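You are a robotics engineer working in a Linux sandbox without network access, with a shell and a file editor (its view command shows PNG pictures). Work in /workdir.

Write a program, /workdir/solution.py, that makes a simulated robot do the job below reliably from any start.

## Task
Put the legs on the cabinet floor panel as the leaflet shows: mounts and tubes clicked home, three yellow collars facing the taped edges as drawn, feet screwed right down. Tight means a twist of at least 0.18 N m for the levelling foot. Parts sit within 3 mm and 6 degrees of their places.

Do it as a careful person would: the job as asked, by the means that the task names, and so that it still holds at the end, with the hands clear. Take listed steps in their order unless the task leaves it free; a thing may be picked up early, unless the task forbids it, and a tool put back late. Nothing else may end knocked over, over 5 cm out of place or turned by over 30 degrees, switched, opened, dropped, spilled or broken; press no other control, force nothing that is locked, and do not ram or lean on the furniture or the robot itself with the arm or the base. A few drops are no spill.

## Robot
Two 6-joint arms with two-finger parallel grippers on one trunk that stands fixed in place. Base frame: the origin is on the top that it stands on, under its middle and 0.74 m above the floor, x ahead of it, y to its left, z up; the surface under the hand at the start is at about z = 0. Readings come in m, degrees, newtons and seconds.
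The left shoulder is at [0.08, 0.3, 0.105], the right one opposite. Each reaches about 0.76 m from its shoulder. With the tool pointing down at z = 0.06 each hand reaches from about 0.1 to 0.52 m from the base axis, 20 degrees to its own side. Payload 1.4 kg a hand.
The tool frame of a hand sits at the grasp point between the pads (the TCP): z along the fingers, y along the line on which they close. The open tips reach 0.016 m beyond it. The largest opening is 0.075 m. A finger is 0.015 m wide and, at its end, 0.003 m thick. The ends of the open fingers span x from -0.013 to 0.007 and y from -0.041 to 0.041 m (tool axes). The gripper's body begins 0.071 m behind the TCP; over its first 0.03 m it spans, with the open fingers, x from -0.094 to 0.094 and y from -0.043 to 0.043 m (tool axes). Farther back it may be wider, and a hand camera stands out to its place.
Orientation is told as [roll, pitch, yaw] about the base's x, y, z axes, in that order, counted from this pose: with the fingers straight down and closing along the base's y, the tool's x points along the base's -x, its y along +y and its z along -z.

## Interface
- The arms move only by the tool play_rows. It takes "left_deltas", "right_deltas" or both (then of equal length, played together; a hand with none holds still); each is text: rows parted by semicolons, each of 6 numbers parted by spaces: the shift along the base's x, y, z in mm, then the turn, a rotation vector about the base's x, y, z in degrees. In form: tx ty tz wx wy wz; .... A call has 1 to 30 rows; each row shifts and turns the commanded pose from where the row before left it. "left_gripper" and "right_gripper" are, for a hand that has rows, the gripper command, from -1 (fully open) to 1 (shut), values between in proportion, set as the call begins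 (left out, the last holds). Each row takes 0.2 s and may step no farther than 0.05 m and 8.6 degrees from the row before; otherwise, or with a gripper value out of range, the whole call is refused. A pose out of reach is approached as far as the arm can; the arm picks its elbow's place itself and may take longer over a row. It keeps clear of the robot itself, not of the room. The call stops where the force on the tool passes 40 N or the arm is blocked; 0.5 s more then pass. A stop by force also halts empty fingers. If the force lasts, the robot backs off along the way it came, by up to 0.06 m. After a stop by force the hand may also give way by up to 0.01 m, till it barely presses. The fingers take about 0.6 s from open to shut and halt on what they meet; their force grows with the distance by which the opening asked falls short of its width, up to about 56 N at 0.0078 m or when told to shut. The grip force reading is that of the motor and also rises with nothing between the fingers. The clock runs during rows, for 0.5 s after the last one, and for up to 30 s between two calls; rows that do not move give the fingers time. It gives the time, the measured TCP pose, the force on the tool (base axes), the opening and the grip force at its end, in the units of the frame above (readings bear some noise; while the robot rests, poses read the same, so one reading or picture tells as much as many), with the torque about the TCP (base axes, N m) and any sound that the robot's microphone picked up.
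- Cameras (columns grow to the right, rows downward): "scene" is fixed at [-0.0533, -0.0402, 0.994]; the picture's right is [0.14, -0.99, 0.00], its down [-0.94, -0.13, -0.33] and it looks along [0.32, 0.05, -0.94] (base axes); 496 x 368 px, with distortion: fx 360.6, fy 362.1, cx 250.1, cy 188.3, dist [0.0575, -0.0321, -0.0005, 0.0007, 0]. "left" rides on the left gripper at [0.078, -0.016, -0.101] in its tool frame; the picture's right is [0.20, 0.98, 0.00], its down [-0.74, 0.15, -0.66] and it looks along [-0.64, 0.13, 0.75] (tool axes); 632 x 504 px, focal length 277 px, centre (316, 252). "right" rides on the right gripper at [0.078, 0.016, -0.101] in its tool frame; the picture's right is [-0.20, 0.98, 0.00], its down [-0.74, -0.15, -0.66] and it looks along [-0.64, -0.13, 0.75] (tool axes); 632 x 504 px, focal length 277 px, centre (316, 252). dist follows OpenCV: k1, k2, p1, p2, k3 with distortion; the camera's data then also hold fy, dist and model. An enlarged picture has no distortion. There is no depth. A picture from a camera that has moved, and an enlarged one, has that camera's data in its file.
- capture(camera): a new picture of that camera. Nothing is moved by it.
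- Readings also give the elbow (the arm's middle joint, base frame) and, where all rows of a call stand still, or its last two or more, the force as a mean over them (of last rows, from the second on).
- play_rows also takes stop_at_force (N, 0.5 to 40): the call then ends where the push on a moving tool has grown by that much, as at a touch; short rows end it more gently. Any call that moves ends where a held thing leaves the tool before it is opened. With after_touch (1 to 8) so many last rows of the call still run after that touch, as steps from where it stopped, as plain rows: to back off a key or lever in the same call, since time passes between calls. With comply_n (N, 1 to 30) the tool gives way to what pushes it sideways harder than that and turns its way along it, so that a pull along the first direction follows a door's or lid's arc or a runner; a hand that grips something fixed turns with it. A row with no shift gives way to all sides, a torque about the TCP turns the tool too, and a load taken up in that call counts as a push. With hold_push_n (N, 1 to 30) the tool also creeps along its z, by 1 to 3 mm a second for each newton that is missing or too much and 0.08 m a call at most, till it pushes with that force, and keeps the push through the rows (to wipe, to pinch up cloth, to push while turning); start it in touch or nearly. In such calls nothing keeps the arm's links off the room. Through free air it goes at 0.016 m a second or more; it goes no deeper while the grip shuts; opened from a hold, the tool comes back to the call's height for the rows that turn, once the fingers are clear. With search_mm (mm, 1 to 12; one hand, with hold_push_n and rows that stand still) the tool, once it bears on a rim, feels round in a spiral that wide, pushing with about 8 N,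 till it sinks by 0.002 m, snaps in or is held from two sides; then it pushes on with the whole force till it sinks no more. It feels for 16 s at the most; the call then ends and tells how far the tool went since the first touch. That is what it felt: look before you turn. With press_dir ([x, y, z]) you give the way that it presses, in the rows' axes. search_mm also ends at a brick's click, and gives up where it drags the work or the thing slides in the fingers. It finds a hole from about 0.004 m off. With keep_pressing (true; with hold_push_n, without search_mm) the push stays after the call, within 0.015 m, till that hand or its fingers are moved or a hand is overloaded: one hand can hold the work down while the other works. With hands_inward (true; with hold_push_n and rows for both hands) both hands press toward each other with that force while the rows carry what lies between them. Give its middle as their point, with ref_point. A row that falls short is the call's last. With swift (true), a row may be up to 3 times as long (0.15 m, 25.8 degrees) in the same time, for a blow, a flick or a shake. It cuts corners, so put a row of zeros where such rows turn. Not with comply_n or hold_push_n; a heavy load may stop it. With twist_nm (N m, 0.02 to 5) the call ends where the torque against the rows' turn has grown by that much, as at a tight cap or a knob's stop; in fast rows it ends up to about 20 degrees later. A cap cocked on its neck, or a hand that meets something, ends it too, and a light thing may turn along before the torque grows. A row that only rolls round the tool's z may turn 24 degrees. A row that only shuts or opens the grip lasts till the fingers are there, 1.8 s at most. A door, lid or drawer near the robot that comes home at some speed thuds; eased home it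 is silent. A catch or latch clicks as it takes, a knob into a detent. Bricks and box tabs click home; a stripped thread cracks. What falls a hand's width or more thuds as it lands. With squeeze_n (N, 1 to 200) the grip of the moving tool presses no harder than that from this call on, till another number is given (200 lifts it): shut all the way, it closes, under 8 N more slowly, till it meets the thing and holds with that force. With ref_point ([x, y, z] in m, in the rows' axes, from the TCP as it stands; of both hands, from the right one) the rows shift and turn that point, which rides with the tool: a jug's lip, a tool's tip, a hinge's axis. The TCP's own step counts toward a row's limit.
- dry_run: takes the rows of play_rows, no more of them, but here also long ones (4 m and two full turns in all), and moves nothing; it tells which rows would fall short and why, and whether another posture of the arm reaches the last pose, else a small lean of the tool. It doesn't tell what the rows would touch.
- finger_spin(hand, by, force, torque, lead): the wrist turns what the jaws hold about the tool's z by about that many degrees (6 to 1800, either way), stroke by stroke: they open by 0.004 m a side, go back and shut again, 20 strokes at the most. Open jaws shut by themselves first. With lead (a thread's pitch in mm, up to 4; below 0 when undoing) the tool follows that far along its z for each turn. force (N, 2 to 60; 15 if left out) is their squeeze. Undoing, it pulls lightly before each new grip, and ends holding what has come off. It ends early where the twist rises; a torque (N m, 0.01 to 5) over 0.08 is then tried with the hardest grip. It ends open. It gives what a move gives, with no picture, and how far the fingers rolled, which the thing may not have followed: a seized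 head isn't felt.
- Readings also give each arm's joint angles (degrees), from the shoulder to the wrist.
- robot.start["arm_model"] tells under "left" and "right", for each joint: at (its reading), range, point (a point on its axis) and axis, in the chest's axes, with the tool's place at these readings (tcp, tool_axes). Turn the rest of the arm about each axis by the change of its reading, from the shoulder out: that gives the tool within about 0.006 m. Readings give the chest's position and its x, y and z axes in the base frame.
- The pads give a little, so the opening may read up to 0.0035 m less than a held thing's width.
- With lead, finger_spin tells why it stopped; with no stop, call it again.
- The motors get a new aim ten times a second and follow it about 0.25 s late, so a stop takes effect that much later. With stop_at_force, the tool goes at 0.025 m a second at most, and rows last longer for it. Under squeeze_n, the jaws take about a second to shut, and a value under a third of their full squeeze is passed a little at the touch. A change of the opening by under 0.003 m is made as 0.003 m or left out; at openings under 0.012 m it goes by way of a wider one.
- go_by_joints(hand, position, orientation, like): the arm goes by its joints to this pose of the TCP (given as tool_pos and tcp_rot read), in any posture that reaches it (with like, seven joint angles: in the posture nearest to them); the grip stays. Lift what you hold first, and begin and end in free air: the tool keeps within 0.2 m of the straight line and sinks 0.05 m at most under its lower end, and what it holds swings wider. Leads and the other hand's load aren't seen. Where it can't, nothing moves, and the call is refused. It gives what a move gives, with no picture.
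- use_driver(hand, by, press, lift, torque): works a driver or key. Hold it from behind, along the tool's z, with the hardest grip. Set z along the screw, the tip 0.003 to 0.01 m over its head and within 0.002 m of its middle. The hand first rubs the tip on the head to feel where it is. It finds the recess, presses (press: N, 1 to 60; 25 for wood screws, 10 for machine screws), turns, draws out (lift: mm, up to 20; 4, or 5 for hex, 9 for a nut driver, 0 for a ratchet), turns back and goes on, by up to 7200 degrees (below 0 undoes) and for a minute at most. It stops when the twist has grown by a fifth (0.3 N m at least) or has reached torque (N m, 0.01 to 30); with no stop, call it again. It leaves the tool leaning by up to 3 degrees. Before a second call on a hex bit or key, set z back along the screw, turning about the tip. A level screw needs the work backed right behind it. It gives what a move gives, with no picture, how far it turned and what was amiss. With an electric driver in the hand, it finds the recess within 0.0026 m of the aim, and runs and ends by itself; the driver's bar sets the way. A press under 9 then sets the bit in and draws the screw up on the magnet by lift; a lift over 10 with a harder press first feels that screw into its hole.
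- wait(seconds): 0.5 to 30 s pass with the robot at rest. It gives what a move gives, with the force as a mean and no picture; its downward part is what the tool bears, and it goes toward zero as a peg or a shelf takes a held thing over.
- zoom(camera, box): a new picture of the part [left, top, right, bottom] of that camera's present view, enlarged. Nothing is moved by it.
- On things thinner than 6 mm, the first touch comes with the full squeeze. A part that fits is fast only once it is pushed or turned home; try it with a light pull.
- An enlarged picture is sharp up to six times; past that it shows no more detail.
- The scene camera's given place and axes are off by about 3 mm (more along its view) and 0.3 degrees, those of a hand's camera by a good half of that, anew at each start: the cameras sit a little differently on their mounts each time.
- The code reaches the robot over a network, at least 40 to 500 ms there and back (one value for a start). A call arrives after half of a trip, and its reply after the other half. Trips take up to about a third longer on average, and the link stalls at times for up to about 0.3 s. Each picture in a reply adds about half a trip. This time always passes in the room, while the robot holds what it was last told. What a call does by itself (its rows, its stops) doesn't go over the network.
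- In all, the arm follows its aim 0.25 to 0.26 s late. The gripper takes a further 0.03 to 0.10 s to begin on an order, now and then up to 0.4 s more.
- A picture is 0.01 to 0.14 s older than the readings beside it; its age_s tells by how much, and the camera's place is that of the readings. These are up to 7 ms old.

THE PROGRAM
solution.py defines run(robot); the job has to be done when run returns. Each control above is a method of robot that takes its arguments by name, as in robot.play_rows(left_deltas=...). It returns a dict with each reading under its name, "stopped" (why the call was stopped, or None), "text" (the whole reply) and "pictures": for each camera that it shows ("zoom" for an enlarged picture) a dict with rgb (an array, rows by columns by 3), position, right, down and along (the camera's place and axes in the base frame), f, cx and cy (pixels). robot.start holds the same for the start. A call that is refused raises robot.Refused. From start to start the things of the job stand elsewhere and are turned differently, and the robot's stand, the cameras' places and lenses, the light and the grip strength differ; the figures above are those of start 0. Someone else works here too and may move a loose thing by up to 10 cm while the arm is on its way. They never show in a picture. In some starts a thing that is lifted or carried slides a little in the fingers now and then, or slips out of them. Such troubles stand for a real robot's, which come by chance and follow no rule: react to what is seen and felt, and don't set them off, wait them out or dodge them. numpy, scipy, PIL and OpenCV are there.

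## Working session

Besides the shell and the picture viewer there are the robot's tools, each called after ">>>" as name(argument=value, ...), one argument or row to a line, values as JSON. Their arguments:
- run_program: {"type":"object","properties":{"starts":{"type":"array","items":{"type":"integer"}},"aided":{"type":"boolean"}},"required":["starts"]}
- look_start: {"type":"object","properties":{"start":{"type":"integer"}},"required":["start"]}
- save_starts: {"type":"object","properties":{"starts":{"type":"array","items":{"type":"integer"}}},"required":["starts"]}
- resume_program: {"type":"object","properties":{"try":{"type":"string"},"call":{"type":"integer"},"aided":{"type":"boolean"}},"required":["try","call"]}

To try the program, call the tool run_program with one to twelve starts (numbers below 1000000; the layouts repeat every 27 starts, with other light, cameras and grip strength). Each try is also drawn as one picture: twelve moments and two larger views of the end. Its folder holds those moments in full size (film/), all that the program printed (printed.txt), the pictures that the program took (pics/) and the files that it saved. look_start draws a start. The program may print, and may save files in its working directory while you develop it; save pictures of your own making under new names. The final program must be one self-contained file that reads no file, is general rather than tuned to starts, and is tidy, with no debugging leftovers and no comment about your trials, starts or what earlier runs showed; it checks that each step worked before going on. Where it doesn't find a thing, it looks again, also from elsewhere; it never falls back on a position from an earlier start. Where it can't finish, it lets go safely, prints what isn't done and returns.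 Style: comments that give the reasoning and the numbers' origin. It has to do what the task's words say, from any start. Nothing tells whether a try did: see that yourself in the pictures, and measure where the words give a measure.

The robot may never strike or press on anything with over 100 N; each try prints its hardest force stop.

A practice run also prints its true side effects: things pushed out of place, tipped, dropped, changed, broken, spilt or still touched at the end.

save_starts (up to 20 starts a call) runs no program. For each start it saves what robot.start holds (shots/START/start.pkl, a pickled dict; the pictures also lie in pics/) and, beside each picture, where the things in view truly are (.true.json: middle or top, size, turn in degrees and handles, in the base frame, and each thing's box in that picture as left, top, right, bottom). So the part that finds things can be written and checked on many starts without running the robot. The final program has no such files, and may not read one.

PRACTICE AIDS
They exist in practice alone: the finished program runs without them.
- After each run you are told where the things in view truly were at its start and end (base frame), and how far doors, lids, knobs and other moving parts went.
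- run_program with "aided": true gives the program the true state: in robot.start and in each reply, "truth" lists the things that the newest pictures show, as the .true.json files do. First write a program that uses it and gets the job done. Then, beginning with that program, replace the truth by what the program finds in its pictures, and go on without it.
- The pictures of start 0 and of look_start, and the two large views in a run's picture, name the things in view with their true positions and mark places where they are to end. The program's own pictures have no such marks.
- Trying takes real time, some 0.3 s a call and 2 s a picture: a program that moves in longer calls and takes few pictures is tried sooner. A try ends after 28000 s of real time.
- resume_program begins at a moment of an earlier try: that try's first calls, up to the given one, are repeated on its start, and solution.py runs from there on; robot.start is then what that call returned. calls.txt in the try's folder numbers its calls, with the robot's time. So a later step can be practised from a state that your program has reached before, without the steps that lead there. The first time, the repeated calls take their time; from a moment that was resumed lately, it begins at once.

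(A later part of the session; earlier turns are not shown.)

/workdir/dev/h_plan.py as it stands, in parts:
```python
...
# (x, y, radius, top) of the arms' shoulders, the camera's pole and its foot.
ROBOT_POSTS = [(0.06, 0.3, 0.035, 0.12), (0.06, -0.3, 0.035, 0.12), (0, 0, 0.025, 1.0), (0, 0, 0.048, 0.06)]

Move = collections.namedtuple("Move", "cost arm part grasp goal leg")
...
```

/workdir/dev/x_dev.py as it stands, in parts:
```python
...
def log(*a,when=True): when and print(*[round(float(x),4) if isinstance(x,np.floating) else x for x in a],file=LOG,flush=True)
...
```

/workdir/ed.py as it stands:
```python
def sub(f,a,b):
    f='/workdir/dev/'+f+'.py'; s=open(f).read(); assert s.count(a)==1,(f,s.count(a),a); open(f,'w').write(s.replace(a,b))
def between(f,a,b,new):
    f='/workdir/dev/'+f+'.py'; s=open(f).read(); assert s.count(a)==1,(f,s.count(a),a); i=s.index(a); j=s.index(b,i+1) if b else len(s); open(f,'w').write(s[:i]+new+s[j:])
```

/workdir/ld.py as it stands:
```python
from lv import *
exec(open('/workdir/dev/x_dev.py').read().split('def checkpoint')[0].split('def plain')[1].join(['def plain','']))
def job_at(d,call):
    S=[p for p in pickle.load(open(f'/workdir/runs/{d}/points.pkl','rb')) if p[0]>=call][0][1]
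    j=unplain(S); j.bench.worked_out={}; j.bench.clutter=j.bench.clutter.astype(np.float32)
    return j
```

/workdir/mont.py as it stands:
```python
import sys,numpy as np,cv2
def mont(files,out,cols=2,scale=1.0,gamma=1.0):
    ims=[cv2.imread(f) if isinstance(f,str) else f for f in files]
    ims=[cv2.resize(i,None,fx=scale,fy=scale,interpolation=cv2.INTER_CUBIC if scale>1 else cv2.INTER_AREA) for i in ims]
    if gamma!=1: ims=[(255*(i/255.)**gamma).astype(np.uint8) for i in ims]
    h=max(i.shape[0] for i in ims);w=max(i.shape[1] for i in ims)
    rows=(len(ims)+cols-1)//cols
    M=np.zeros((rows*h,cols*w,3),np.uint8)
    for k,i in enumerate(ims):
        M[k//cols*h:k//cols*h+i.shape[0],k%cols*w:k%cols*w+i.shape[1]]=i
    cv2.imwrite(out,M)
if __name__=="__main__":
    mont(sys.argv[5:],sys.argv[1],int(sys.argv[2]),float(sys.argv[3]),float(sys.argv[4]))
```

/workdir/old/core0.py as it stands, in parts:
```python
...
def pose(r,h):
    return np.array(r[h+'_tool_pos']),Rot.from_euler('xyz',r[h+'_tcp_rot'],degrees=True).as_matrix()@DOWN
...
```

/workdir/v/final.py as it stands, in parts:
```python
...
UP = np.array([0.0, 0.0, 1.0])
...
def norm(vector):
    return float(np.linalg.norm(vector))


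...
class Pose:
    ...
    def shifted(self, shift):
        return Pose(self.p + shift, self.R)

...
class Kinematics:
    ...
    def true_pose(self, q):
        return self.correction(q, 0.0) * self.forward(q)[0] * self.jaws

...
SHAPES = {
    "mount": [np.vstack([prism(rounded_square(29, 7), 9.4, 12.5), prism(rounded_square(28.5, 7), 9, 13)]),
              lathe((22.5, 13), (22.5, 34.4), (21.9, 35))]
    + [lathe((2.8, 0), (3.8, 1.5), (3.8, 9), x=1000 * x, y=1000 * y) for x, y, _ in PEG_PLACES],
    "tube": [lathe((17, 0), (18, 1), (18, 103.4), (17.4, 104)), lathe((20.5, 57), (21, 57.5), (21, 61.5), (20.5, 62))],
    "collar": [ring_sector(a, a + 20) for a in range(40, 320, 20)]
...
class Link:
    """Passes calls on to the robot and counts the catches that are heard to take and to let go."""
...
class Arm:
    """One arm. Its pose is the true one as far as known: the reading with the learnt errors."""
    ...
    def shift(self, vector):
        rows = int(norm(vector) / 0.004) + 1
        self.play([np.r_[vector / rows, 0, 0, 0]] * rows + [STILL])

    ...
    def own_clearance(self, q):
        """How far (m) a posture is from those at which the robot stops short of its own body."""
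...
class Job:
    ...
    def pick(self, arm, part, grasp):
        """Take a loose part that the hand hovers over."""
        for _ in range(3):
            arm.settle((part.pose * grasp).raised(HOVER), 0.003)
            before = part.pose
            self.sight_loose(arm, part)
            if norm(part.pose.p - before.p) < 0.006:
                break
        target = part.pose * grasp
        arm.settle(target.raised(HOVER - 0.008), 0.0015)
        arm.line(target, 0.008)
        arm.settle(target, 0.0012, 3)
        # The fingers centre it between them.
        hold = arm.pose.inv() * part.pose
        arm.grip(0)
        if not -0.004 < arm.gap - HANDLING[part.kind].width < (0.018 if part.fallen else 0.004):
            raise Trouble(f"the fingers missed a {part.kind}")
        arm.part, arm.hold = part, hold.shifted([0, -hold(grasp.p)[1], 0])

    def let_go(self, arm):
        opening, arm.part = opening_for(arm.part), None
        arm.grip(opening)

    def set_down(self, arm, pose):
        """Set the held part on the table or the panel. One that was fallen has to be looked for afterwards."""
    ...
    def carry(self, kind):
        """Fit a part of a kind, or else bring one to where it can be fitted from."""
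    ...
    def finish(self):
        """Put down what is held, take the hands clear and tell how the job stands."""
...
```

>>> run_program(
  starts=[165,175,162,178,181,166,179,180,176,164],
)

```text
start 165: the program ran to its end; ended at 1986 s after 1137 calls; force stops 0; side effects: none; picture: runs/063_start165/film.png
truly, at the start (base frame, m): cabinet floor panel middle [0.35, 0.036, 0.009], turned -88.0 degrees; plinth collar middle [0.412, 0.243, 0.012], turned -76.0 degrees; plinth collar middle [0.437, 0.351, 0.012], turned -120.0 degrees; plinth collar middle [0.492, 0.231, 0.012], turned 3.0 degrees; leg mount middle [0.123, 0.195, 0.018], turned -97.0 degrees; leg tube middle [0.383, -0.159, 0.052], turned -81.0 degrees; levelling foot middle [0.122, -0.12, 0.021], turned -70.0 degrees; leg mount middle [0.21, 0.281, 0.018], turned -106.0 degrees; leg tube middle [0.393, -0.256, 0.052], turned -94.0 degrees; levelling foot middle [0.206, -0.229, 0.021], turned -105.0 degrees; leg mount middle [0.311, 0.243, 0.018], turned -82.0 degrees; leg tube middle [0.469, -0.145, 0.052], turned -106.0 degrees; levelling foot middle [0.306, -0.164, 0.021], turned -90.0 degrees; leg mount middle [0.319, 0.326, 0.018], turned -83.0 degrees; leg tube middle [0.497, -0.229, 0.052], turned -75.0 degrees; levelling foot middle [0.305, -0.257, 0.021], turned -87.0 degrees
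truly, at the end (base frame, m): cabinet floor panel middle [0.351, 0.036, 0.009], turned -88.0 degrees; plinth collar middle [0.254, 0.125, 0.096], turned -88.0 degrees; plinth collar middle [0.26, -0.06, 0.096], turned -86.0 degrees; plinth collar middle [0.443, -0.059, 0.096], turned 2.0 degrees; leg mount middle [0.443, -0.053, 0.027], turned -88.0 degrees; leg tube middle [0.436, 0.131, 0.074], turned -74.0 degrees; levelling foot middle [0.26, 0.125, 0.121], turned -27.0 degrees; leg mount middle [0.26, 0.125, 0.027], turned -178.0 degrees; leg tube middle [0.267, -0.059, 0.074], turned -54.0 degrees; levelling foot middle [0.443, -0.053, 0.121], turned -70.0 degrees; leg mount middle [0.436, 0.131, 0.027], turned -88.0 degrees; leg tube middle [0.443, -0.053, 0.074], turned -93.0 degrees; levelling foot middle [0.436, 0.131, 0.121], turned -89.0 degrees; leg mount middle [0.267, -0.059, 0.027], turned -178.0 degrees; leg tube middle [0.26, 0.125, 0.074], turned -27.0 degrees; levelling foot middle [0.267, -0.059, 0.121], turned -106.0 degrees
Looking again: a pose is out of reach.
Looking again: a collar isn't where it was.
Done: four legs are clicked home, with their collars and tight feet.

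start 175: the program ran to its end; ended at 1831 s after 1061 calls; force stops 0; side effects: none; picture: runs/063_start175/film.png
truly, at the start (base frame, m): cabinet floor panel middle [0.282, 0.062, 0.009], turned -90.0 degrees; plinth collar middle [0.469, 0.144, 0.012], turned -69.0 degrees; plinth collar middle [0.462, 0.335, 0.012], turned -71.0 degrees; plinth collar middle [0.56, 0.249, 0.012], turned 16.0 degrees; leg mount middle [0.094, 0.154, 0.018], turned -75.0 degrees; leg tube middle [0.381, -0.147, 0.052], turned -71.0 degrees; levelling foot middle [0.138, -0.14, 0.021], turned -78.0 degrees; leg mount middle [0.155, 0.301, 0.018], turned -87.0 degrees; leg tube middle [0.39, -0.258, 0.052], turned -92.0 degrees; levelling foot middle [0.228, -0.228, 0.021], turned -59.0 degrees; leg mount middle [0.3, 0.251, 0.018], turned -91.0 degrees; leg tube middle [0.459, -0.143, 0.052], turned -62.0 degrees; levelling foot middle [0.308, -0.134, 0.021], turned -87.0 degrees; leg mount middle [0.261, 0.346, 0.018], turned -101.0 degrees; leg tube middle [0.498, -0.215, 0.052], turned -74.0 degrees; levelling foot middle [0.311, -0.241, 0.021], turned -86.0 degrees
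truly, at the end (base frame, m): cabinet floor panel middle [0.282, 0.062, 0.009], turned -90.0 degrees; plinth collar middle [0.189, -0.031, 0.096], turned -90.0 degrees; plinth collar middle [0.188, 0.153, 0.096], turned -90.0 degrees; plinth collar middle [0.371, -0.035, 0.096], turned 1.0 degrees; leg mount middle [0.195, -0.031, 0.027], turned -90.0 degrees; leg tube middle [0.37, 0.154, 0.074], turned -74.0 degrees; levelling foot middle [0.37, 0.154, 0.121], turned -56.0 degrees; leg mount middle [0.194, 0.153, 0.027], turned -89.0 degrees; leg tube middle [0.195, -0.031, 0.074], turned -39.0 degrees; levelling foot middle [0.371, -0.03, 0.121], turned -18.0 degrees; leg mount middle [0.371, -0.03, 0.027], turned -89.0 degrees; leg tube middle [0.194, 0.153, 0.074], turned -11.0 degrees; levelling foot middle [0.194, 0.153, 0.121], turned -44.0 degrees; leg mount middle [0.37, 0.154, 0.027], turned -90.0 degrees; levelling foot middle [0.195, -0.031, 0.121], turned -74.0 degrees; rail end stop middle [0.235, -0.324, 0.019], turned -90.0 degrees
Looking again: a mount isn't where it was.
Done: four legs are clicked home, with their collars and tight feet.

start 162: the program ran to its end; ended at 1599 s after 1016 calls; force stops 0; side effects: none; picture: runs/063_start162/film.png
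truly, at the start (base frame, m): cabinet floor panel middle [0.29, 0.059, 0.009], turned -91.0 degrees; plinth collar middle [0.395, 0.244, 0.012], turned -62.0 degrees; plinth collar middle [0.449, 0.342, 0.012], turned -95.0 degrees; plinth collar middle [0.487, 0.123, 0.012], turned -31.0 degrees; leg mount middle [0.197, 0.241, 0.018], turned -85.0 degrees; leg tube middle [0.374, -0.122, 0.052], turned -87.0 degrees; levelling foot middle [0.104, -0.063, 0.021], turned -75.0 degrees; leg tube middle [0.382, -0.211, 0.052], turned -77.0 degrees; levelling foot middle [0.182, -0.191, 0.021], turned -87.0 degrees; leg mount middle [0.292, 0.246, 0.018], turned -81.0 degrees; leg tube middle [0.502, -0.155, 0.052], turned -104.0 degrees; levelling foot middle [0.278, -0.144, 0.021], turned -61.0 degrees; leg mount middle [0.286, 0.344, 0.018], turned -104.0 degrees; leg tube middle [0.485, -0.247, 0.052], turned -69.0 degrees; levelling foot middle [0.297, -0.257, 0.021], turned -83.0 degrees; purple oven breaker middle [0.345, -0.316, 0.037], turned -90.0 degrees
truly, at the end (base frame, m): cabinet floor panel middle [0.289, 0.059, 0.009], turned -91.0 degrees; plinth collar middle [0.194, -0.031, 0.096], turned -92.0 degrees; plinth collar middle [0.198, 0.152, 0.096], turned -91.0 degrees; plinth collar middle [0.376, -0.04, 0.096], turned -1.0 degrees; leg mount middle [0.201, -0.032, 0.027], turned 179.0 degrees; leg tube middle [0.38, 0.149, 0.074], turned -45.0 degrees; levelling foot middle [0.204, 0.152, 0.121], turned -6.0 degrees; leg mount middle [0.204, 0.152, 0.027], turned -91.0 degrees; leg tube middle [0.201, -0.032, 0.074], turned -32.0 degrees; levelling foot middle [0.201, -0.032, 0.121], turned -45.0 degrees; leg mount middle [0.377, -0.035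, 0.027], turned 179.0 degrees; leg tube middle [0.204, 0.152, 0.074], turned -54.0 degrees; levelling foot middle [0.38, 0.149, 0.121], turned 8.0 degrees; leg mount middle [0.38, 0.149, 0.027], turned -91.0 degrees; leg tube middle [0.377, -0.035, 0.074], turned -39.0 degrees; levelling foot middle [0.377, -0.035, 0.121], turned 15.0 degrees
Done: four legs are clicked home, with their collars and tight feet.

start 178: the program ran to its end; ended at 1769 s after 1058 calls; force stops 0; side effects: none; picture: runs/063_start178/film.png
truly, at the start (base frame, m): cabinet floor panel middle [0.273, 0.045, 0.009], turned -95.0 degrees; plinth collar middle [0.469, 0.148, 0.012], turned -102.0 degrees; plinth collar middle [0.38, 0.241, 0.012], turned -93.0 degrees; plinth collar middle [0.517, 0.271, 0.012], turned -6.0 degrees; leg mount middle [0.19, 0.255, 0.018], turned -91.0 degrees; leg tube middle [0.499, -0.041, 0.052], turned -113.0 degrees; levelling foot middle [0.227, -0.152, 0.021], turned -90.0 degrees; leg mount middle [0.162, 0.344, 0.018], turned -93.0 degrees; leg tube middle [0.382, -0.216, 0.052], turned -83.0 degrees; levelling foot middle [0.229, -0.273, 0.021], turned -92.0 degrees; leg mount middle [0.291, 0.248, 0.018], turned -77.0 degrees; leg tube middle [0.478, -0.146, 0.052], turned -93.0 degrees; levelling foot middle [0.325, -0.144, 0.021], turned -98.0 degrees; leg mount middle [0.248, 0.347, 0.018], turned -67.0 degrees; leg tube middle [0.464, -0.253, 0.052], turned -126.0 degrees; levelling foot middle [0.306, -0.25, 0.021], turned -73.0 degrees
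truly, at the end (base frame, m): cabinet floor panel middle [0.273, 0.045, 0.009], turned -95.0 degrees; plinth collar middle [0.172, -0.037, 0.096], turned -95.0 degrees; plinth collar middle [0.187, 0.145, 0.096], turned -96.0 degrees; plinth collar middle [0.353, -0.06, 0.096], turned -5.0 degrees; leg mount middle [0.354, -0.054, 0.027], turned 175.0 degrees; leg tube middle [0.37, 0.129, 0.074], turned -92.0 degrees; levelling foot middle [0.37, 0.129, 0.121], turned -75.0 degrees; leg mount middle [0.194, 0.145, 0.027], turned -95.0 degrees; leg tube middle [0.178, -0.039, 0.074], turned -37.0 degrees; levelling foot middle [0.354, -0.054, 0.121], turned -39.0 degrees; leg mount middle [0.37, 0.129, 0.027], turned -95.0 degrees; leg tube middle [0.354, -0.054, 0.074], turned -74.0 degrees; levelling foot middle [0.194, 0.145, 0.121], turned -83.0 degrees; leg mount middle [0.178, -0.039, 0.027], turned -5.0 degrees; leg tube middle [0.194, 0.145, 0.074], turned -56.0 degrees; levelling foot middle [0.178, -0.039, 0.121], turned -79.0 degrees
Done: four legs are clicked home, with their collars and tight feet.

start 181: the program ran to its end; ended at 1841 s after 1084 calls; force stops 0; side effects: none; picture: runs/063_start181/film.png
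truly, at the start (base frame, m): cabinet floor panel middle [0.3, 0.049, 0.009], turned -87.0 degrees; plinth collar middle [0.369, 0.248, 0.012], turned -89.0 degrees; plinth collar middle [0.392, 0.332, 0.012], turned -106.0 degrees; plinth collar middle [0.464, 0.283, 0.012], turned 1.0 degrees; leg mount middle [0.108, 0.158, 0.018], turned -69.0 degrees; leg tube middle [0.366, -0.133, 0.052], turned -89.0 degrees; levelling foot middle [0.192, -0.147, 0.021], turned -56.0 degrees; leg mount middle [0.227, 0.32, 0.018], turned -72.0 degrees; leg tube middle [0.403, -0.213, 0.052], turned -95.0 degrees; levelling foot middle [0.109, -0.165, 0.021], turned -95.0 degrees; leg mount middle [0.287, 0.237, 0.018], turned -91.0 degrees; leg tube middle [0.495, -0.086, 0.052], turned -102.0 degrees; levelling foot middle [0.286, -0.157, 0.021], turned -99.0 degrees; leg mount middle [0.313, 0.349, 0.018], turned -85.0 degrees; leg tube middle [0.495, -0.175, 0.052], turned -66.0 degrees; levelling foot middle [0.293, -0.257, 0.021], turned -70.0 degrees
truly, at the end (base frame, m): cabinet floor panel middle [0.3, 0.049, 0.009], turned -87.0 degrees; plinth collar middle [0.202, 0.137, 0.096], turned -88.0 degrees; plinth collar middle [0.211, -0.047, 0.096], turned -85.0 degrees; plinth collar middle [0.393, -0.045, 0.096], turned 2.0 degrees; leg mount middle [0.209, 0.137, 0.027], turned -88.0 degrees; leg tube middle [0.385, 0.145, 0.074], turned -52.0 degrees; levelling foot middle [0.209, 0.137, 0.121], turned -35.0 degrees; leg mount middle [0.385, 0.145, 0.027], turned -88.0 degrees; levelling foot middle [0.385, 0.145, 0.121], turned -13.0 degrees; leg mount middle [0.217, -0.047, 0.027], turned -177.0 degrees; leg tube middle [0.209, 0.137, 0.074], turned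 -59.0 degrees; levelling foot middle [0.393, -0.039, 0.121], turned -91.0 degrees; leg mount middle [0.393, -0.039, 0.027], turned -178.0 degrees; leg tube middle [0.393, -0.039, 0.074], turned -36.0 degrees; levelling foot middle [0.217, -0.047, 0.121], turned -69.0 degrees; purple oven breaker middle [0.345, -0.316, 0.037], turned -90.0 degrees
Done: four legs are clicked home, with their collars and tight feet.

start 166: the program ran to its end; ended at 1784 s after 1145 calls; force stops 0; side effects: none; picture: runs/063_start166/film.png
truly, at the start (base frame, m): cabinet floor panel middle [0.358, 0.057, 0.009], turned -92.0 degrees; plinth collar middle [0.398, 0.238, 0.012], turned -86.0 degrees; plinth collar middle [0.368, 0.332, 0.012], turned -118.0 degrees; plinth collar middle [0.469, 0.322, 0.012], turned -10.0 degrees; leg mount middle [0.148, 0.173, 0.018], turned -97.0 degrees; leg tube middle [0.374, -0.155, 0.052], turned -99.0 degrees; levelling foot middle [0.209, -0.153, 0.021], turned -118.0 degrees; leg mount middle [0.182, 0.263, 0.018], turned -110.0 degrees; leg tube middle [0.387, -0.243, 0.052], turned -75.0 degrees; levelling foot middle [0.115, -0.162, 0.021], turned -56.0 degrees; leg mount middle [0.291, 0.253, 0.018], turned -82.0 degrees; leg tube middle [0.47, -0.137, 0.052], turned -124.0 degrees; levelling foot middle [0.295, -0.133, 0.021], turned -80.0 degrees; leg mount middle [0.25, 0.353, 0.018], turned -80.0 degrees; leg tube middle [0.519, -0.218, 0.052], turned -112.0 degrees; levelling foot middle [0.25, -0.244, 0.021], turned -94.0 degrees
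truly, at the end (base frame, m): cabinet floor panel middle [0.357, 0.059, 0.009], turned -92.0 degrees; plinth collar middle [0.443, -0.042, 0.096], turned -2.0 degrees; plinth collar middle [0.267, 0.154, 0.096], turned -92.0 degrees; plinth collar middle [0.261, -0.031, 0.096], turned -91.0 degrees; leg mount middle [0.443, -0.036, 0.027], turned 178.0 degrees; leg tube middle [0.449, 0.148, 0.074], turned -38.0 degrees; levelling foot middle [0.449, 0.148, 0.121], turned -68.0 degrees; leg mount middle [0.273, 0.153, 0.027], turned -91.0 degrees; leg tube middle [0.267, -0.031, 0.074], turned -37.0 degrees; levelling foot middle [0.267, -0.031, 0.121], turned -42.0 degrees; leg mount middle [0.267, -0.031, 0.027], turned 178.0 degrees; leg tube middle [0.443, -0.036, 0.074], turned -104.0 degrees; levelling foot middle [0.273, 0.153, 0.121], turned -72.0 degrees; leg mount middle [0.449, 0.148, 0.027], turned 178.0 degrees; leg tube middle [0.273, 0.153, 0.074], turned -57.0 degrees; levelling foot middle [0.443, -0.036, 0.121], turned -43.0 degrees
Looking again: a mount isn't where it was.
Done: four legs are clicked home, with their collars and tight feet.

start 179: the program ran to its end; ended at 1708 s after 1051 calls; force stops 0; side effects: none; picture: runs/063_start179/film.png
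truly, at the start (base frame, m): cabinet floor panel middle [0.355, 0.054, 0.009], turned -90.0 degrees; plinth collar middle [0.411, 0.243, 0.012], turned -75.0 degrees; plinth collar middle [0.449, 0.34, 0.012], turned -115.0 degrees; plinth collar middle [0.486, 0.247, 0.012], turned 7.0 degrees; leg mount middle [0.085, 0.149, 0.018], turned -50.0 degrees; leg tube middle [0.372, -0.132, 0.052], turned -103.0 degrees; levelling foot middle [0.161, -0.026, 0.021], turned -105.0 degrees; leg mount middle [0.193, 0.259, 0.018], turned -92.0 degrees; leg tube middle [0.389, -0.209, 0.052], turned -118.0 degrees; levelling foot middle [0.207, -0.133, 0.021], turned -91.0 degrees; leg mount middle [0.315, 0.24, 0.018], turned -92.0 degrees; leg tube middle [0.482, -0.155, 0.052], turned -68.0 degrees; levelling foot middle [0.285, -0.132, 0.021], turned -92.0 degrees; leg mount middle [0.325, 0.349, 0.018], turned -93.0 degrees; leg tube middle [0.493, -0.24, 0.052], turned -78.0 degrees; levelling foot middle [0.271, -0.214, 0.021], turned -98.0 degrees
truly, at the end (base frame, m): cabinet floor panel middle [0.355, 0.054, 0.009], turned -90.0 degrees; plinth collar middle [0.261, -0.038, 0.096], turned -90.0 degrees; plinth collar middle [0.262, 0.147, 0.096], turned -90.0 degrees; plinth collar middle [0.444, -0.045, 0.096], turned 0.0 degrees; leg mount middle [0.268, 0.147, 0.027], turned 0.0 degrees; leg tube middle [0.444, 0.146, 0.074], turned -49.0 degrees; levelling foot middle [0.268, 0.147, 0.121], turned -9.0 degrees; leg mount middle [0.268, -0.037, 0.027], turned -179.0 degrees; leg tube middle [0.268, -0.037, 0.074], turned -85.0 degrees; levelling foot middle [0.444, -0.038, 0.121], turned -97.0 degrees; leg mount middle [0.444, 0.146, 0.027], turned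 -90.0 degrees; leg tube middle [0.444, -0.038, 0.074], turned -57.0 degrees; levelling foot middle [0.444, 0.146, 0.121], turned -65.0 degrees; leg mount middle [0.444, -0.038, 0.027], turned 90.0 degrees; leg tube middle [0.268, 0.147, 0.074], turned -25.0 degrees; levelling foot middle [0.268, -0.037, 0.121], turned -85.0 degrees
Done: four legs are clicked home, with their collars and tight feet.

start 180: the program ran to its end; ended at 1697 s after 1077 calls; force stops 0; side effects: none; picture: runs/063_start180/film.png
truly, at the start (base frame, m): cabinet floor panel middle [0.307, 0.043, 0.009], turned -97.0 degrees; plinth collar middle [0.403, 0.231, 0.012], turned -80.0 degrees; plinth collar middle [0.366, 0.325, 0.012], turned -83.0 degrees; plinth collar middle [0.45, 0.317, 0.012], turned -17.0 degrees; leg mount middle [0.105, 0.137, 0.018], turned -116.0 degrees; leg tube middle [0.38, -0.151, 0.052], turned -81.0 degrees; levelling foot middle [0.21, -0.155, 0.021], turned -85.0 degrees; leg mount middle [0.183, 0.342, 0.018], turned -63.0 degrees; leg tube middle [0.375, -0.215, 0.052], turned -90.0 degrees; levelling foot middle [0.216, -0.232, 0.021], turned -91.0 degrees; leg mount middle [0.32, 0.238, 0.018], turned -84.0 degrees; leg tube middle [0.447, -0.15, 0.052], turned -107.0 degrees; levelling foot middle [0.296, -0.153, 0.021], turned -90.0 degrees; leg mount middle [0.224, 0.245, 0.018], turned -89.0 degrees; leg tube middle [0.446, -0.282, 0.052], turned -94.0 degrees; levelling foot middle [0.309, -0.231, 0.021], turned -94.0 degrees
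truly, at the end (base frame, m): cabinet floor panel middle [0.307, 0.043, 0.009], turned -97.0 degrees; plinth collar middle [0.204, -0.037, 0.096], turned -97.0 degrees; plinth collar middle [0.226, 0.146, 0.096], turned -97.0 degrees; plinth collar middle [0.385, -0.065, 0.096], turned -5.0 degrees; leg mount middle [0.385, -0.059, 0.027], turned 173.0 degrees; leg tube middle [0.407, 0.124, 0.074], turned -18.0 degrees; levelling foot middle [0.232, 0.145, 0.121], turned -66.0 degrees; leg mount middle [0.232, 0.145, 0.027], turned -97.0 degrees; leg tube middle [0.232, 0.145, 0.074], turned -69.0 degrees; levelling foot middle [0.21, -0.038, 0.121], turned -28.0 degrees; leg mount middle [0.407, 0.124, 0.027], turned -97.0 degrees; leg tube middle [0.385, -0.059, 0.074], turned -91.0 degrees; levelling foot middle [0.407, 0.124, 0.121], turned -30.0 degrees; leg mount middle [0.21, -0.038, 0.027], turned 175.0 degrees; levelling foot middle [0.385, -0.059, 0.121], turned -70.0 degrees; purple oven breaker middle [0.345, -0.316, 0.037], turned -90.0 degrees
Done: four legs are clicked home, with their collars and tight feet.

start 176: the program ran to its end; ended at 2068 s after 1122 calls; force stops 0; side effects: none; picture: runs/063_start176/film.png
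truly, at the start (base frame, m): cabinet floor panel middle [0.356, 0.054, 0.009], turned -93.0 degrees; plinth collar middle [0.419, 0.237, 0.012], turned -57.0 degrees; plinth collar middle [0.4, 0.355, 0.012], turned -84.0 degrees; plinth collar middle [0.497, 0.241, 0.012], turned -1.0 degrees; leg mount middle [0.151, 0.188, 0.018], turned -73.0 degrees; leg tube middle [0.372, -0.145, 0.052], turned -89.0 degrees; levelling foot middle [0.092, -0.094, 0.021], turned -71.0 degrees; leg mount middle [0.165, 0.286, 0.018], turned -80.0 degrees; leg tube middle [0.382, -0.24, 0.052], turned -98.0 degrees; levelling foot middle [0.201, -0.225, 0.021], turned -55.0 degrees; leg mount middle [0.263, 0.247, 0.018], turned -82.0 degrees; leg tube middle [0.432, -0.129, 0.052], turned -96.0 degrees; levelling foot middle [0.306, -0.147, 0.021], turned -95.0 degrees; leg mount middle [0.312, 0.352, 0.018], turned -78.0 degrees; leg tube middle [0.465, -0.246, 0.052], turned -67.0 degrees; levelling foot middle [0.306, -0.237, 0.021], turned -98.0 degrees
truly, at the end (base frame, m): cabinet floor panel middle [0.356, 0.054, 0.009], turned -93.0 degrees; plinth collar middle [0.259, -0.033, 0.096], turned -93.0 degrees; plinth collar middle [0.44, -0.048, 0.096], turned -3.0 degrees; plinth collar middle [0.266, 0.151, 0.096], turned -93.0 degrees; leg mount middle [0.264, -0.034, 0.027], turned -92.0 degrees; leg tube middle [0.449, 0.142, 0.074], turned 6.0 degrees; levelling foot middle [0.273, 0.15, 0.121], turned -14.0 degrees; leg mount middle [0.273, 0.15, 0.027], turned -92.0 degrees; leg tube middle [0.264, -0.034, 0.074], turned -61.0 degrees; levelling foot middle [0.264, -0.034, 0.121], turned -4.0 degrees; leg mount middle [0.449, 0.142, 0.027], turned -93.0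 degrees; leg tube middle [0.44, -0.042, 0.074], turned -86.0 degrees; levelling foot middle [0.449, 0.142, 0.121], turned -88.0 degrees; leg mount middle [0.44, -0.042, 0.027], turned 87.0 degrees; leg tube middle [0.273, 0.15, 0.074], turned -11.0 degrees; levelling foot middle [0.44, -0.042, 0.121], turned -56.0 degrees
Looking again: a mount isn't where it was.
Done: four legs are clicked home, with their collars and tight feet.

start 164: the program ran to its end; ended at 1866 s after 1020 calls; force stops 0; side effects: none; picture: runs/063_start164/film.png
truly, at the start (base frame, m): cabinet floor panel middle [0.313, 0.137, 0.009], turned -85.0 degrees; plinth collar middle [0.38, 0.326, 0.012], turned -85.0 degrees; plinth collar middle [0.446, 0.436, 0.012], turned -106.0 degrees; plinth collar middle [0.469, 0.329, 0.012], turned 12.0 degrees; leg mount middle [0.183, 0.347, 0.018], turned -62.0 degrees; leg tube middle [0.378, -0.046, 0.052], turned -93.0 degrees; levelling foot middle [0.189, -0.058, 0.021], turned -99.0 degrees; leg tube middle [0.381, -0.109, 0.052], turned -101.0 degrees; levelling foot middle [0.089, -0.098, 0.021], turned -60.0 degrees; leg mount middle [0.293, 0.349, 0.018], turned -93.0 degrees; leg tube middle [0.471, -0.049, 0.052], turned -119.0 degrees; levelling foot middle [0.289, -0.061, 0.021], turned -89.0 degrees; leg mount middle [0.305, 0.437, 0.018], turned -73.0 degrees; leg tube middle [0.549, -0.047, 0.052], turned -52.0 degrees; levelling foot middle [0.25, -0.162, 0.021], turned -111.0 degrees; black hob breaker middle [0.345, -0.314, 0.037], turned -90.0 degrees
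truly, at the end (base frame, m): cabinet floor panel middle [0.313, 0.137, 0.009], turned -86.0 degrees; plinth collar middle [0.226, 0.038, 0.096], turned -86.0 degrees; plinth collar middle [0.212, 0.222, 0.096], turned -86.0 degrees; plinth collar middle [0.408, 0.045, 0.096], turned 3.0 degrees; leg mount middle [0.233, 0.038, 0.027], turned -176.0 degrees; leg tube middle [0.219, 0.222, 0.074], turned -62.0 degrees; levelling foot middle [0.219, 0.222, 0.121], turned -53.0 degrees; leg mount middle [0.394, 0.235, 0.027], turned -85.0 degrees; leg tube middle [0.233, 0.038, 0.074], turned -109.0 degrees; levelling foot middle [0.394, 0.235, 0.121], turned 10.0 degrees; leg mount middle [0.219, 0.222, 0.027], turned -86.0 degrees; leg tube middle [0.394, 0.235, 0.074], turned -94.0 degrees; levelling foot middle [0.233, 0.038, 0.121], turned -71.0 degrees; leg mount middle [0.408, 0.052, 0.027], turned -86.0 degrees; leg tube middle [0.408, 0.052, 0.074], turned 15.0 degrees; levelling foot middle [0.408, 0.052, 0.121], turned -82.0 degrees
Done: four legs are clicked home, with their collars and tight feet.
```

```bash
cd /workdir; grep "TROUBLE\|pop\|stopped\|leant\|hardest\|Traceback\|^end" runs/063_*/log.txt | cut -c1-200; python3 t60.py 063 | tail -40; grep -B12 -A3 "TROUBLE a pose" runs/063_start165/log.txt | cut -c1-220
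```

```text
runs/063_start162/log.txt:end 1016 cpu 139 real 1957
runs/063_start164/log.txt:end 1020 cpu 134 real 2415
runs/063_start165/log.txt:TROUBLE a pose is out of reach
runs/063_start165/log.txt:TROUBLE a collar isn't where it was
runs/063_start165/log.txt:end 1137 cpu 194 real 2377
runs/063_start166/log.txt:TROUBLE a mount isn't where it was
runs/063_start166/log.txt:end 1145 cpu 158 real 2161
runs/063_start175/log.txt:TROUBLE a mount isn't where it was
runs/063_start175/log.txt:end 1061 cpu 155 real 2152
runs/063_start176/log.txt:TROUBLE a mount isn't where it was
runs/063_start176/log.txt:end 1122 cpu 159 real 2408
runs/063_start178/log.txt:end 1058 cpu 147 real 2128
runs/063_start179/log.txt:end 1051 cpu 117 real 2051
runs/063_start180/log.txt:end 1077 cpu 147 real 2026
runs/063_start181/log.txt:   ! 596 heard : pop
runs/063_start181/log.txt:end 1084 cpu 150 real 2184
063_start162 0   x  1.5 z -1.2 ty -0.2 tx -0.1 | F x  1.4 z -0.9 ty  0.1 tx -0.1
063_start162 2   x  0.3 z -0.8 ty  0.1 tx -0.2 | F x  0.2 z -0.4 ty -0.3 tx  0.3 | F x  0.3 z -0.6 ty -0.1 tx -0.1
063_start162 3   x  0.6 z -0.2 ty -0.2 tx  0.1 | F x  0.6 z -0.2 ty -0.1 tx -0.1 | F x  0.6 z -0.2 ty -0.1 tx -0.0
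063_start164 0   x -0.9 z -0.1 ty  1.3 tx -0.8 | F x  0.7 z -0.8 ty  1.4 tx -1.3
063_start164 2   x -0.2 z -0.0 ty  0.2 tx -0.2 | F x -0.0 z -0.3 ty -0.2 tx -0.3 | F x -0.1 z -0.1 ty -0.3 tx -0.3
063_start164 3   x  0.1 z -0.5 ty  0.1 tx  0.0 | F x  0.2 z -0.3 ty -0.2 tx -0.2 | F x  0.3 z -0.4 ty -0.1 tx  0.2
063_start165 0   x -0.1 z -0.2 ty  1.3 tx -0.2 | F x  0.4 z -0.2 ty  0.9 tx -0.2 | F x  0.6 z -0.4 ty  1.2 tx -0.2
063_start165 2   x  0.5 z -1.1 ty -0.4 tx  0.8 | F x -0.2 z -0.8 ty -0.3 tx  0.9 | F x -0.1 z -1.0 ty -0.2 tx  0.9
063_start165 3   x  0.4 z -0.8 ty -0.5 tx -0.5 | F x  0.5 z -0.9 ty -0.4 tx -0.5 | F x  0.6 z -0.8 ty -0.4 tx -0.8
063_start166 0   x  0.8 z -1.0 ty  0.1 tx -0.3 | F x  0.8 z -0.8 ty -0.0 tx -0.4
063_start166 2   x  0.3 z -1.0 ty  0.1 tx  0.3 | F x  0.2 z -0.6 ty -0.2 tx  0.6 | F x  0.3 z -0.9 ty  0.1 tx  0.3
063_start166 3   x  1.3 z -1.5 ty -0.8 tx -1.3 | F x  1.2 z -1.3 ty -0.8 tx -1.4 | F x  1.2 z -1.1 ty -0.8 tx -1.3
063_start175 0   x  1.4 z -1.0 ty  1.0 tx -1.5 | F x  1.3 z -0.9 ty  0.8 tx -1.3 | F x  0.8 z -0.6 ty  1.1 tx -1.2
063_start175 2   x  0.6 z -1.6 ty -0.1 tx  1.5 | F x  0.5 z -1.2 ty -0.6 tx  1.9 | F x  0.5 z -0.9 ty -0.7 tx  2.1
063_start175 3   x  0.1 z -0.4 ty  1.8 tx  0.8 | F x  0.3 z -0.4 ty  1.3 tx  1.0
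063_start176 0   x  0.7 z -1.1 ty  0.1 tx  0.0 | F x  0.8 z -0.8 ty  0.0 tx  0.2
063_start176 2   x  0.7 z -0.9 ty  0.2 tx  0.1 | F x  0.5 z -0.5 ty -0.2 tx  0.1 | F x  0.6 z -0.5 ty -0.1 tx  0.2
063_start176 3   x  0.2 z -0.5 ty -0.4 tx -0.1 | F x  0.3 z -0.3 ty -0.4 tx -0.4 | F x  0.2 z -0.2 ty -0.4 tx -0.1
063_start178 0   x  1.0 z -0.7 ty -0.0 tx -0.4 | F x  1.1 z -0.8 ty -0.0 tx -0.0 | F x  1.0 z -0.7 ty  0.1 tx -0.2
063_start178 2   x  0.1 z -0.5 ty  0.1 tx  0.2 | F x -0.1 z -0.3 ty -0.0 tx  0.2 | F x  0.1 z -0.4 ty  0.1 tx  0.4
063_start178 3   x -0.9 z  0.3 ty  0.6 tx -0.0 | F x -0.6 z  0.4 ty  0.5 tx -0.2
063_start179 0   x  0.3 z -0.7 ty  0.2 tx -0.5 | F x  0.6 z -1.0 ty  0.1 tx -0.5
063_start179 2   x  0.6 z -1.0 ty -0.2 tx  0.5 | F x  0.6 z -0.9 ty -0.3 tx  0.3 | F x  0.6 z -0.9 ty -0.3 tx  0.5
063_start179 3   x  1.0 z -2.1 ty -0.8 tx -2.1 | F x  0.9 z -1.5 ty -0.8 tx -2.2 | F x  1.0 z -1.6 ty -0.9 tx -2.2
063_start180 0   x  0.4 z -0.8 ty  0.4 tx -0.4 | F x  0.6 z -0.6 ty  0.5 tx -0.2
063_start180 2   x  0.4 z -0.8 ty -0.2 tx  0.9 | F x  0.4 z -0.7 ty -0.3 tx  0.8 | F x  0.5 z -0.9 ty -0.1 tx  0.8
063_start180 3   x  0.2 z -0.6 ty  0.8 tx  0.3 | F x  0.3 z -0.6 ty  0.8 tx  0.3 | F x  0.3 z -0.6 ty  0.8 tx  0.4
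063_start181 0   x  0.9 z -0.6 ty -0.3 tx  0.1 | F x  0.9 z -0.1 ty -0.1 tx  0.1 | F x  1.1 z -0.1 ty -0.2 tx  0.0
063_start181 2   x  0.5 z -0.5 ty  0.0 tx -0.5 |   x  0.4 z -0.7 ty -0.1 tx -0.1 |   x  0.4 z -0.2 ty -0.1 tx -0.4 | F x  0.5 z -0.2 ty -0.2 tx -0.0 | F x  0.5 z -0.2 ty -0.3 tx -0.1 | F x  0.4 z -0.2 ty -0.1 tx -0.2 | F x  0.3 z  0.0 ty -0.2 tx -0.2 | F x  0.5 z -0.3 ty -0.1 tx -0.0 | F x  0.4 z -0.0 ty -0.1 tx -0.2
063_start181 3   x  0.1 z  0.0 ty -0.2 tx -0.5 | F x -0.0 z  0.2 ty  0.0 tx -0.5 | F x -0.0 z  0.2 ty  0.0 tx -0.4
   sunk 19 [ 0.27 -0.03  1.21] [ 0.9 -3.2  5. ]
      press 8 [-3.3  4.1  9. ] 42.2 0
      press 16 [-0.2 -0.9 19.2] 42.0 0
   ! 93 heard : snap
      press 22 [-2.8  1.5 22.4] 40.6 1
   home 0.2 [ 0.2 -0.3  6.6] 1
@ 95 cpu 26 real 247
MOVE mount 3 left 0.9 [122.42 199.01   0.46] lean 14 t 173.8 plans 0 (0, 0) goal [261.88 126.22   9.  ] 0
   loose 0.98 0.23 [-1.22 -0.65 -0.61] -0.3
   grip 0.0435 [ 0.1  0.2 -0.4] [-0.26 -0.19  0.67]
   held 0.96 0.15 [-6.79 -0.54 -3.12] [ -0.4  -15.41   4.08] y 0.13
   panel 0.96 0.67 [-3.07  0.34  1.47] -0.07
TROUBLE a pose is out of reach
@ 112 cpu 35 real 293
   panel again [350.15  36.76  17.87] 1.2 0.98
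   held 0.99 0.15 [ 0.02  0.03 -0.09] [ 0.24 -0.34  0.3 ] y 0.32
```

```bash
cd /workdir && python3 - <<'E'
import glob,re
for f in sorted(glob.glob('runs/05[78]_*/log.txt')+glob.glob('runs/06[03]_*/log.txt')):
    mv=None
    for l in open(f):
        if l.startswith('MOVE'): mv=l; first=True
        if l.startswith('   held') and mv:
            v=[list(map(float,x.split())) for x in re.findall(r'\[([^\]]*)\]',l)]
            if abs(v[1][1])>5 or abs(v[0][0])>4: print(f[5:-8],int(f.split('start')[1][:-8])%27,mv[5:62].strip(),'|',l[8:70].strip(),first)
            first=False
E
grep -n -B22 -A8 "heard : pop" runs/063_start181/log.txt | cut -c1-170
```

```text
057_start32 5 mount 1 left 4.1 [325.69 451.39  -2.61] lean 20 t 306.7 p | 0.99 0.16 [-4.74  0.06  0.65] [ 0.03 -1.    0.46] y -0.01 True
057_start33 6 mount 2 left 0.3 [156.65 235.12  -0.12] lean 0 t 188.0 pl | 0.84 0.16 [1.28 0.25 1.23] [-0.02  5.16  0.01] y 0.24 True
057_start37 10 mount 2 left 0.2 [173.11 256.66  -0.59] lean 0 t 250.1 pl | 0.87 0.16 [1.01 0.11 0.36] [-0.5   6.21 -0.99] y -0.16 True
058_start111 3 mount 3 left 0.9 [121.95 199.     0.32] lean 7 t 221.6 pl | 0.94 0.15 [-8.28 -0.89 -2.31] [  0.3  -17.91   4.16] y -0.01 True
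058_start111 3 foot 3 left 0.4 [ 118.45 -115.63   -0.28] lean 15 t 742.8 | 0.53 0.06 [ 3.13 -0.02  0.82] [ 0.02  5.72 -0.22] y 0.04 True
058_start120 12 mount 2 left 0.2 [298.49 351.14  -0.92] lean 0 t 115.5 pl | 0.83 0.17 [ 2.6  -0.01  0.05] [-0.78  5.03 -0.05] y -0.48 True
058_start126 18 mount 2 left 0.2 [104.33 139.13  -0.69] lean 0 t 210.6 pl | 0.86 0.16 [1.55 0.18 0.84] [-0.66  5.18  0.22] y -0.22 True
060_start145 10 mount 2 left 0.2 [172.62 256.46  -0.57] lean 0 t 216.6 pl | 0.82 0.16 [1.47 0.23 1.34] [-0.6   5.27 -0.06] y -0.13 True
060_start145 10 tube 0 right 0.4 [ 491.78 -236.28    0.26] lean 15 t 430. | 0.97 0.13 [ 4.36  0.63 -1.83] [-0.24  2.99  0.34] y 0.11 True
060_start145 10 collar 3 left 0.6 [426.22 319.08  -0.52] lean 0 t 647.2 p | 0.92 0.27 [-1.59 -0.27  4.63] [  0.17 -15.1    2.53] y -0.1 True
063_start165 3 mount 3 left 0.9 [122.42 199.01   0.46] lean 14 t 173.8 p | 0.96 0.15 [-6.79 -0.54 -3.12] [ -0.4  -15.41   4.08] y 0.13 True
063_start179 17 mount 2 left 0.8 [193.14 258.    -1.32] lean 0 t 210.7 pl | 0.87 0.16 [1.63 0.05 0.63] [-0.52  5.36 -0.24] y -0.26 True
242-   aimed [ 1.14 -0.12 -0.41] [-0.15  0.24  0.13]
243-   hold [ 1.13  0.27 -0.07] 0.0526 [-0.5  0.5 -0.3]
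244-      turn 119.6 478 True [-0.6 -1.5  5.6] [ 0.06 -0.08  0.05] [-1.3  -0.88 -4.05] 8
245-   panel 0.79 1.54 [ 0.14  0.08 -1.73] 0.01
246-   fitted foot 0 0.89 0.08 [-0.25 -0.4   6.17] -3.8
247-   aimed [ 1.09 -0.42  1.07] [ 0.01  0.31 -0.07]
248-   hold [0.72 0.72 0.29] 0.0529 [1.8 0.5 0.7]
249-      turn 119.2 597 True [-1.  -1.8  3.9] [ 0.15 -0.04  0.06] [-1.17 -0.69 -4.08] 8
250-   panel 0.79 1.53 [-0.   -0.   -1.75] -0.02
251-   fitted foot 0 0.9 0.09 [-0.17 -0.33  5.14] -2.9
252-   aimed [ 0.25 -0.15 -0.65] [ 0.1  -0.01  0.2 ]
253-   hold [0.77 0.7  0.54] 0.0531 [1.  0.9 0.8]
254-      turn 119.5 717 True [-0.9 -1.6  5.5] [ 0.   -0.02  0.08] [-0.58 -1.59 -4.19] 8
255-   panel 0.79 1.51 [ 0.13 -0.18 -1.42] -0.04
256-   fitted foot 0 0.96 0.09 [-0.14 -0.5   4.23] -4.0
257-   aimed [0.02 0.35 0.49] [-0.02  0.22  0.34]
258-   hold [-0.91  0.48 -0.1 ] 0.0525 [1.  1.6 1.2]
259-      turn 119.0 836 True [ 0.1 -1.8  6. ] [ 0.1  -0.02  0.07] [ 1.07 -1.98 -2.86] 8
260-   panel 0.8 1.52 [-0.08  0.3  -1.84] 0.08
261-   fitted foot 0 0.94 0.1 [-0.16 -0.41  3.19] 2.9
262-   aimed [-0.04  0.32 -0.11] [ 0.12  0.11 -0.05]
263-   hold [-0.57  0.54 -1.18] 0.0529 [2.1 0.9 1.7]
264:   ! 596 heard : pop
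265-      turn 118.7 954 True [-0.1 -0.3  5.4] [0.13 0.02 0.1 ] [-0.32 -0.33 -1.86] 7
266-   ! 597 heard : snap
267-   panel 0.82 1.45 [-0.24 -0.06 -1.71] -0.14
268-   fitted foot 0 0.91 0.1 [-0.1  -0.45  2.23] 1.6
269-   aimed [ 0.24  0.04 -0.46] [ 0.12  0.24 -0.02]
270-   hold [0.74 0.18 1.34] 0.0531 [-1.8  0.3 -0.4]
271-      turn 97.8 1052 True [ 0.2 -0.4  6.5] [ 0.08 -0.05  0.07] [-1.12 -0.89 -4.78] 8
272-      turn 1.4 1054 True [ 0.2 -0.9  7.5] [ 0.13 -0.02  0.11] [-1.11 -0.84 -4.74] 8
```

```bash
cd /workdir && python3 lv.py 063_start165 3 0.75 '^(10[0-9]|11[01])(loose|held|panel)' ; cat > t65.py <<'E'
from ksim import *
j=job_at('063_start165',95); j.link=Link(None); j.link.clicks=99
for a in j.arms: a.link=j.link; a.reply={'time':0,'text':''}; a.force=np.zeros(3); a.want=.04
of=Arm.follow
def follow(s,ps,gap=None):
    if s.part:
        for q in ps:
            P=s.kin.true_pose(q); M=P*s.hold; pts=M(np.vstack(SHAPES['mount']))
            print(np.degrees(q),1000*P.p,'tilt',round(M.tilt),'zmin',round(1000*pts[:,2].min()),'xmin',round(1000*pts[:,0].min()),'base dist',round(1000*np.linalg.norm((pts-s.kin.base)[:,:2],axis=1).min()),'own',round(1000*s.own_clearance(q)))
        print('--')
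    of(s,ps,gap)
Arm.follow=follow
j.carry('mount')
E
python3 t65.py; sed -n 100,113p runs/063_start165/calls.txt
```

```text
[ 39.41  -7.72 132.21  71.78  85.3   22.38] [125.21 198.11  55.45] tilt 0 zmin 20 xmin 91 base dist 81 own 20
[ 39.32  -9.2  128.67  76.81  85.32  22.29] [125.21 198.11  75.45] tilt 0 zmin 40 xmin 91 base dist 81 own 31
[ 39.24 -10.25 124.85  81.67  85.34  22.21] [125.21 198.11  95.45] tilt 0 zmin 60 xmin 91 base dist 81 own 31
--
[ 38.21  -5.94 120.12  81.65  85.25  22.41] [143.89 185.68  99.49] tilt 0 zmin 64 xmin 110 base dist 102 own 52
[ 37.19  -1.64 115.39  81.62  85.16  22.61] [163.17 173.82 102.07] tilt 1 zmin 67 xmin 130 base dist 123 own 63
[ 36.16   2.66 110.66  81.59  85.07  22.81] [182.95 162.61 103.17] tilt 1 zmin 68 xmin 150 base dist 144 own 68
[ 35.14   6.96 105.93  81.57  84.98  23.01] [203.11 152.13 102.8 ] tilt 2 zmin 67 xmin 171 base dist 166 own 72
[ 34.11  11.26 101.2   81.54  84.9   23.21] [223.55 142.45 100.97] tilt 2 zmin 65 xmin 192 base dist 187 own 76
[33.09 15.56 96.47 81.52 84.81 23.41] [244.14 133.63  97.69] tilt 3 zmin 61 xmin 213 base dist 209 own 78
[32.07 19.86 91.74 81.49 84.72 23.61] [264.76 125.74  92.99] tilt 3 zmin 57 xmin 233 base dist 229 own 80
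--
[32.31 23.29 92.57 80.19 85.1  23.89] [264.76 125.74  72.99] tilt 0 zmin 38 xmin 232 base dist 228 own 82
--
100 189.8 s play_rows
101 191.1 s play_rows
102 191.3 s capture
103 192.7 s play_rows
104 194.6 s play_rows
105 195.7 s play_rows
106 197.3 s play_rows
107 199.0 s play_rows
108 201.3 s play_rows
109 202.4 s play_rows
110 203.6 s play_rows
111 203.8 s zoom
112 204.2 s capture
113 205.7 s play_rows
```

View /workdir/v/a.png

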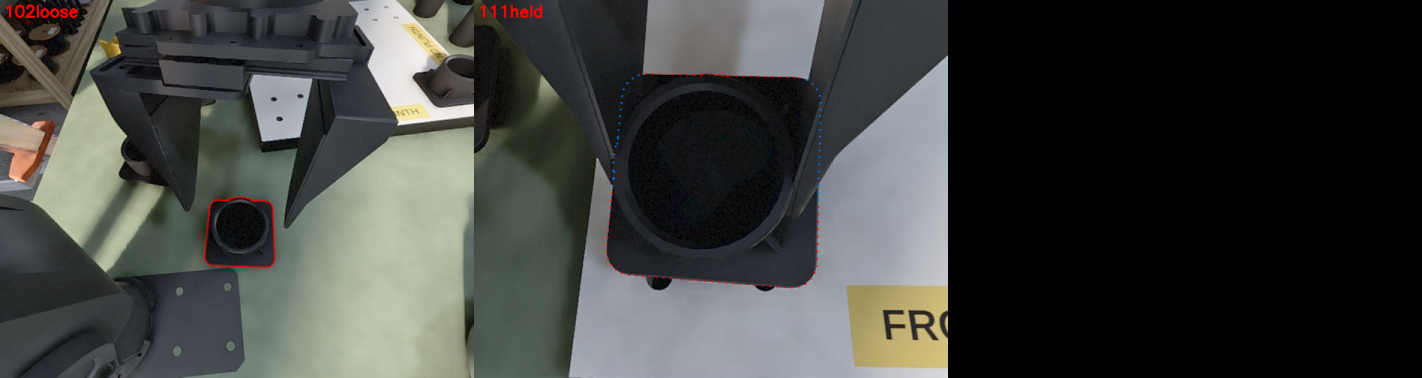

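```bash
cd /workdir && cat > p6.py <<'E'
from ed import *
sub('i_job','''        arm.part, arm.hold = part, hold.shifted([0, -hold(grasp.p)[1], 0])
''','''        arm.part, arm.hold = part, hold.shifted([0, -hold(grasp.p)[1], 0])
        # Lifted straight up beside the arm's base plate, a part would catch on it and pivot in the fingers.
        beside = (part.pose.p - arm.kin.base) * [1, 1, 0]
        away = beside - np.clip(beside, -BASE_PLATE, BASE_PLATE)
        if 0 < norm(away) < 0.042:
            arm.shift(0.009 * away / norm(away) + 0.005 * UP)
''')
sub('h_plan','''ROBOT_POSTS = [''','''ROBOT_POSTS = [''')
E
python3 p6.py; python3 - <<'E'
s=open('/workdir/dev/h_plan.py').read()
a='(0, 0, 0.025, 1.0), (0, 0, 0.048, 0.06)]\n'
s=s.replace(a,a+"BASE_PLATE = np.array([0.036, 0.1, 0.0])    # how far it reaches from the axis of an arm's stand\n")
open('/workdir/dev/h_plan.py','w').write(s)
E
cat > dev/e71.py <<'E'
def resumed(job):
    job.carry('mount'); job.finish()
E
sh rs.sh 063_start165 95 dev/e71.py; cat rs.sh
```

```text
echo "RESUME=('$1',$2)" > dev/r.py; shift; shift; sh bx.sh dev/r.py "$@"
```

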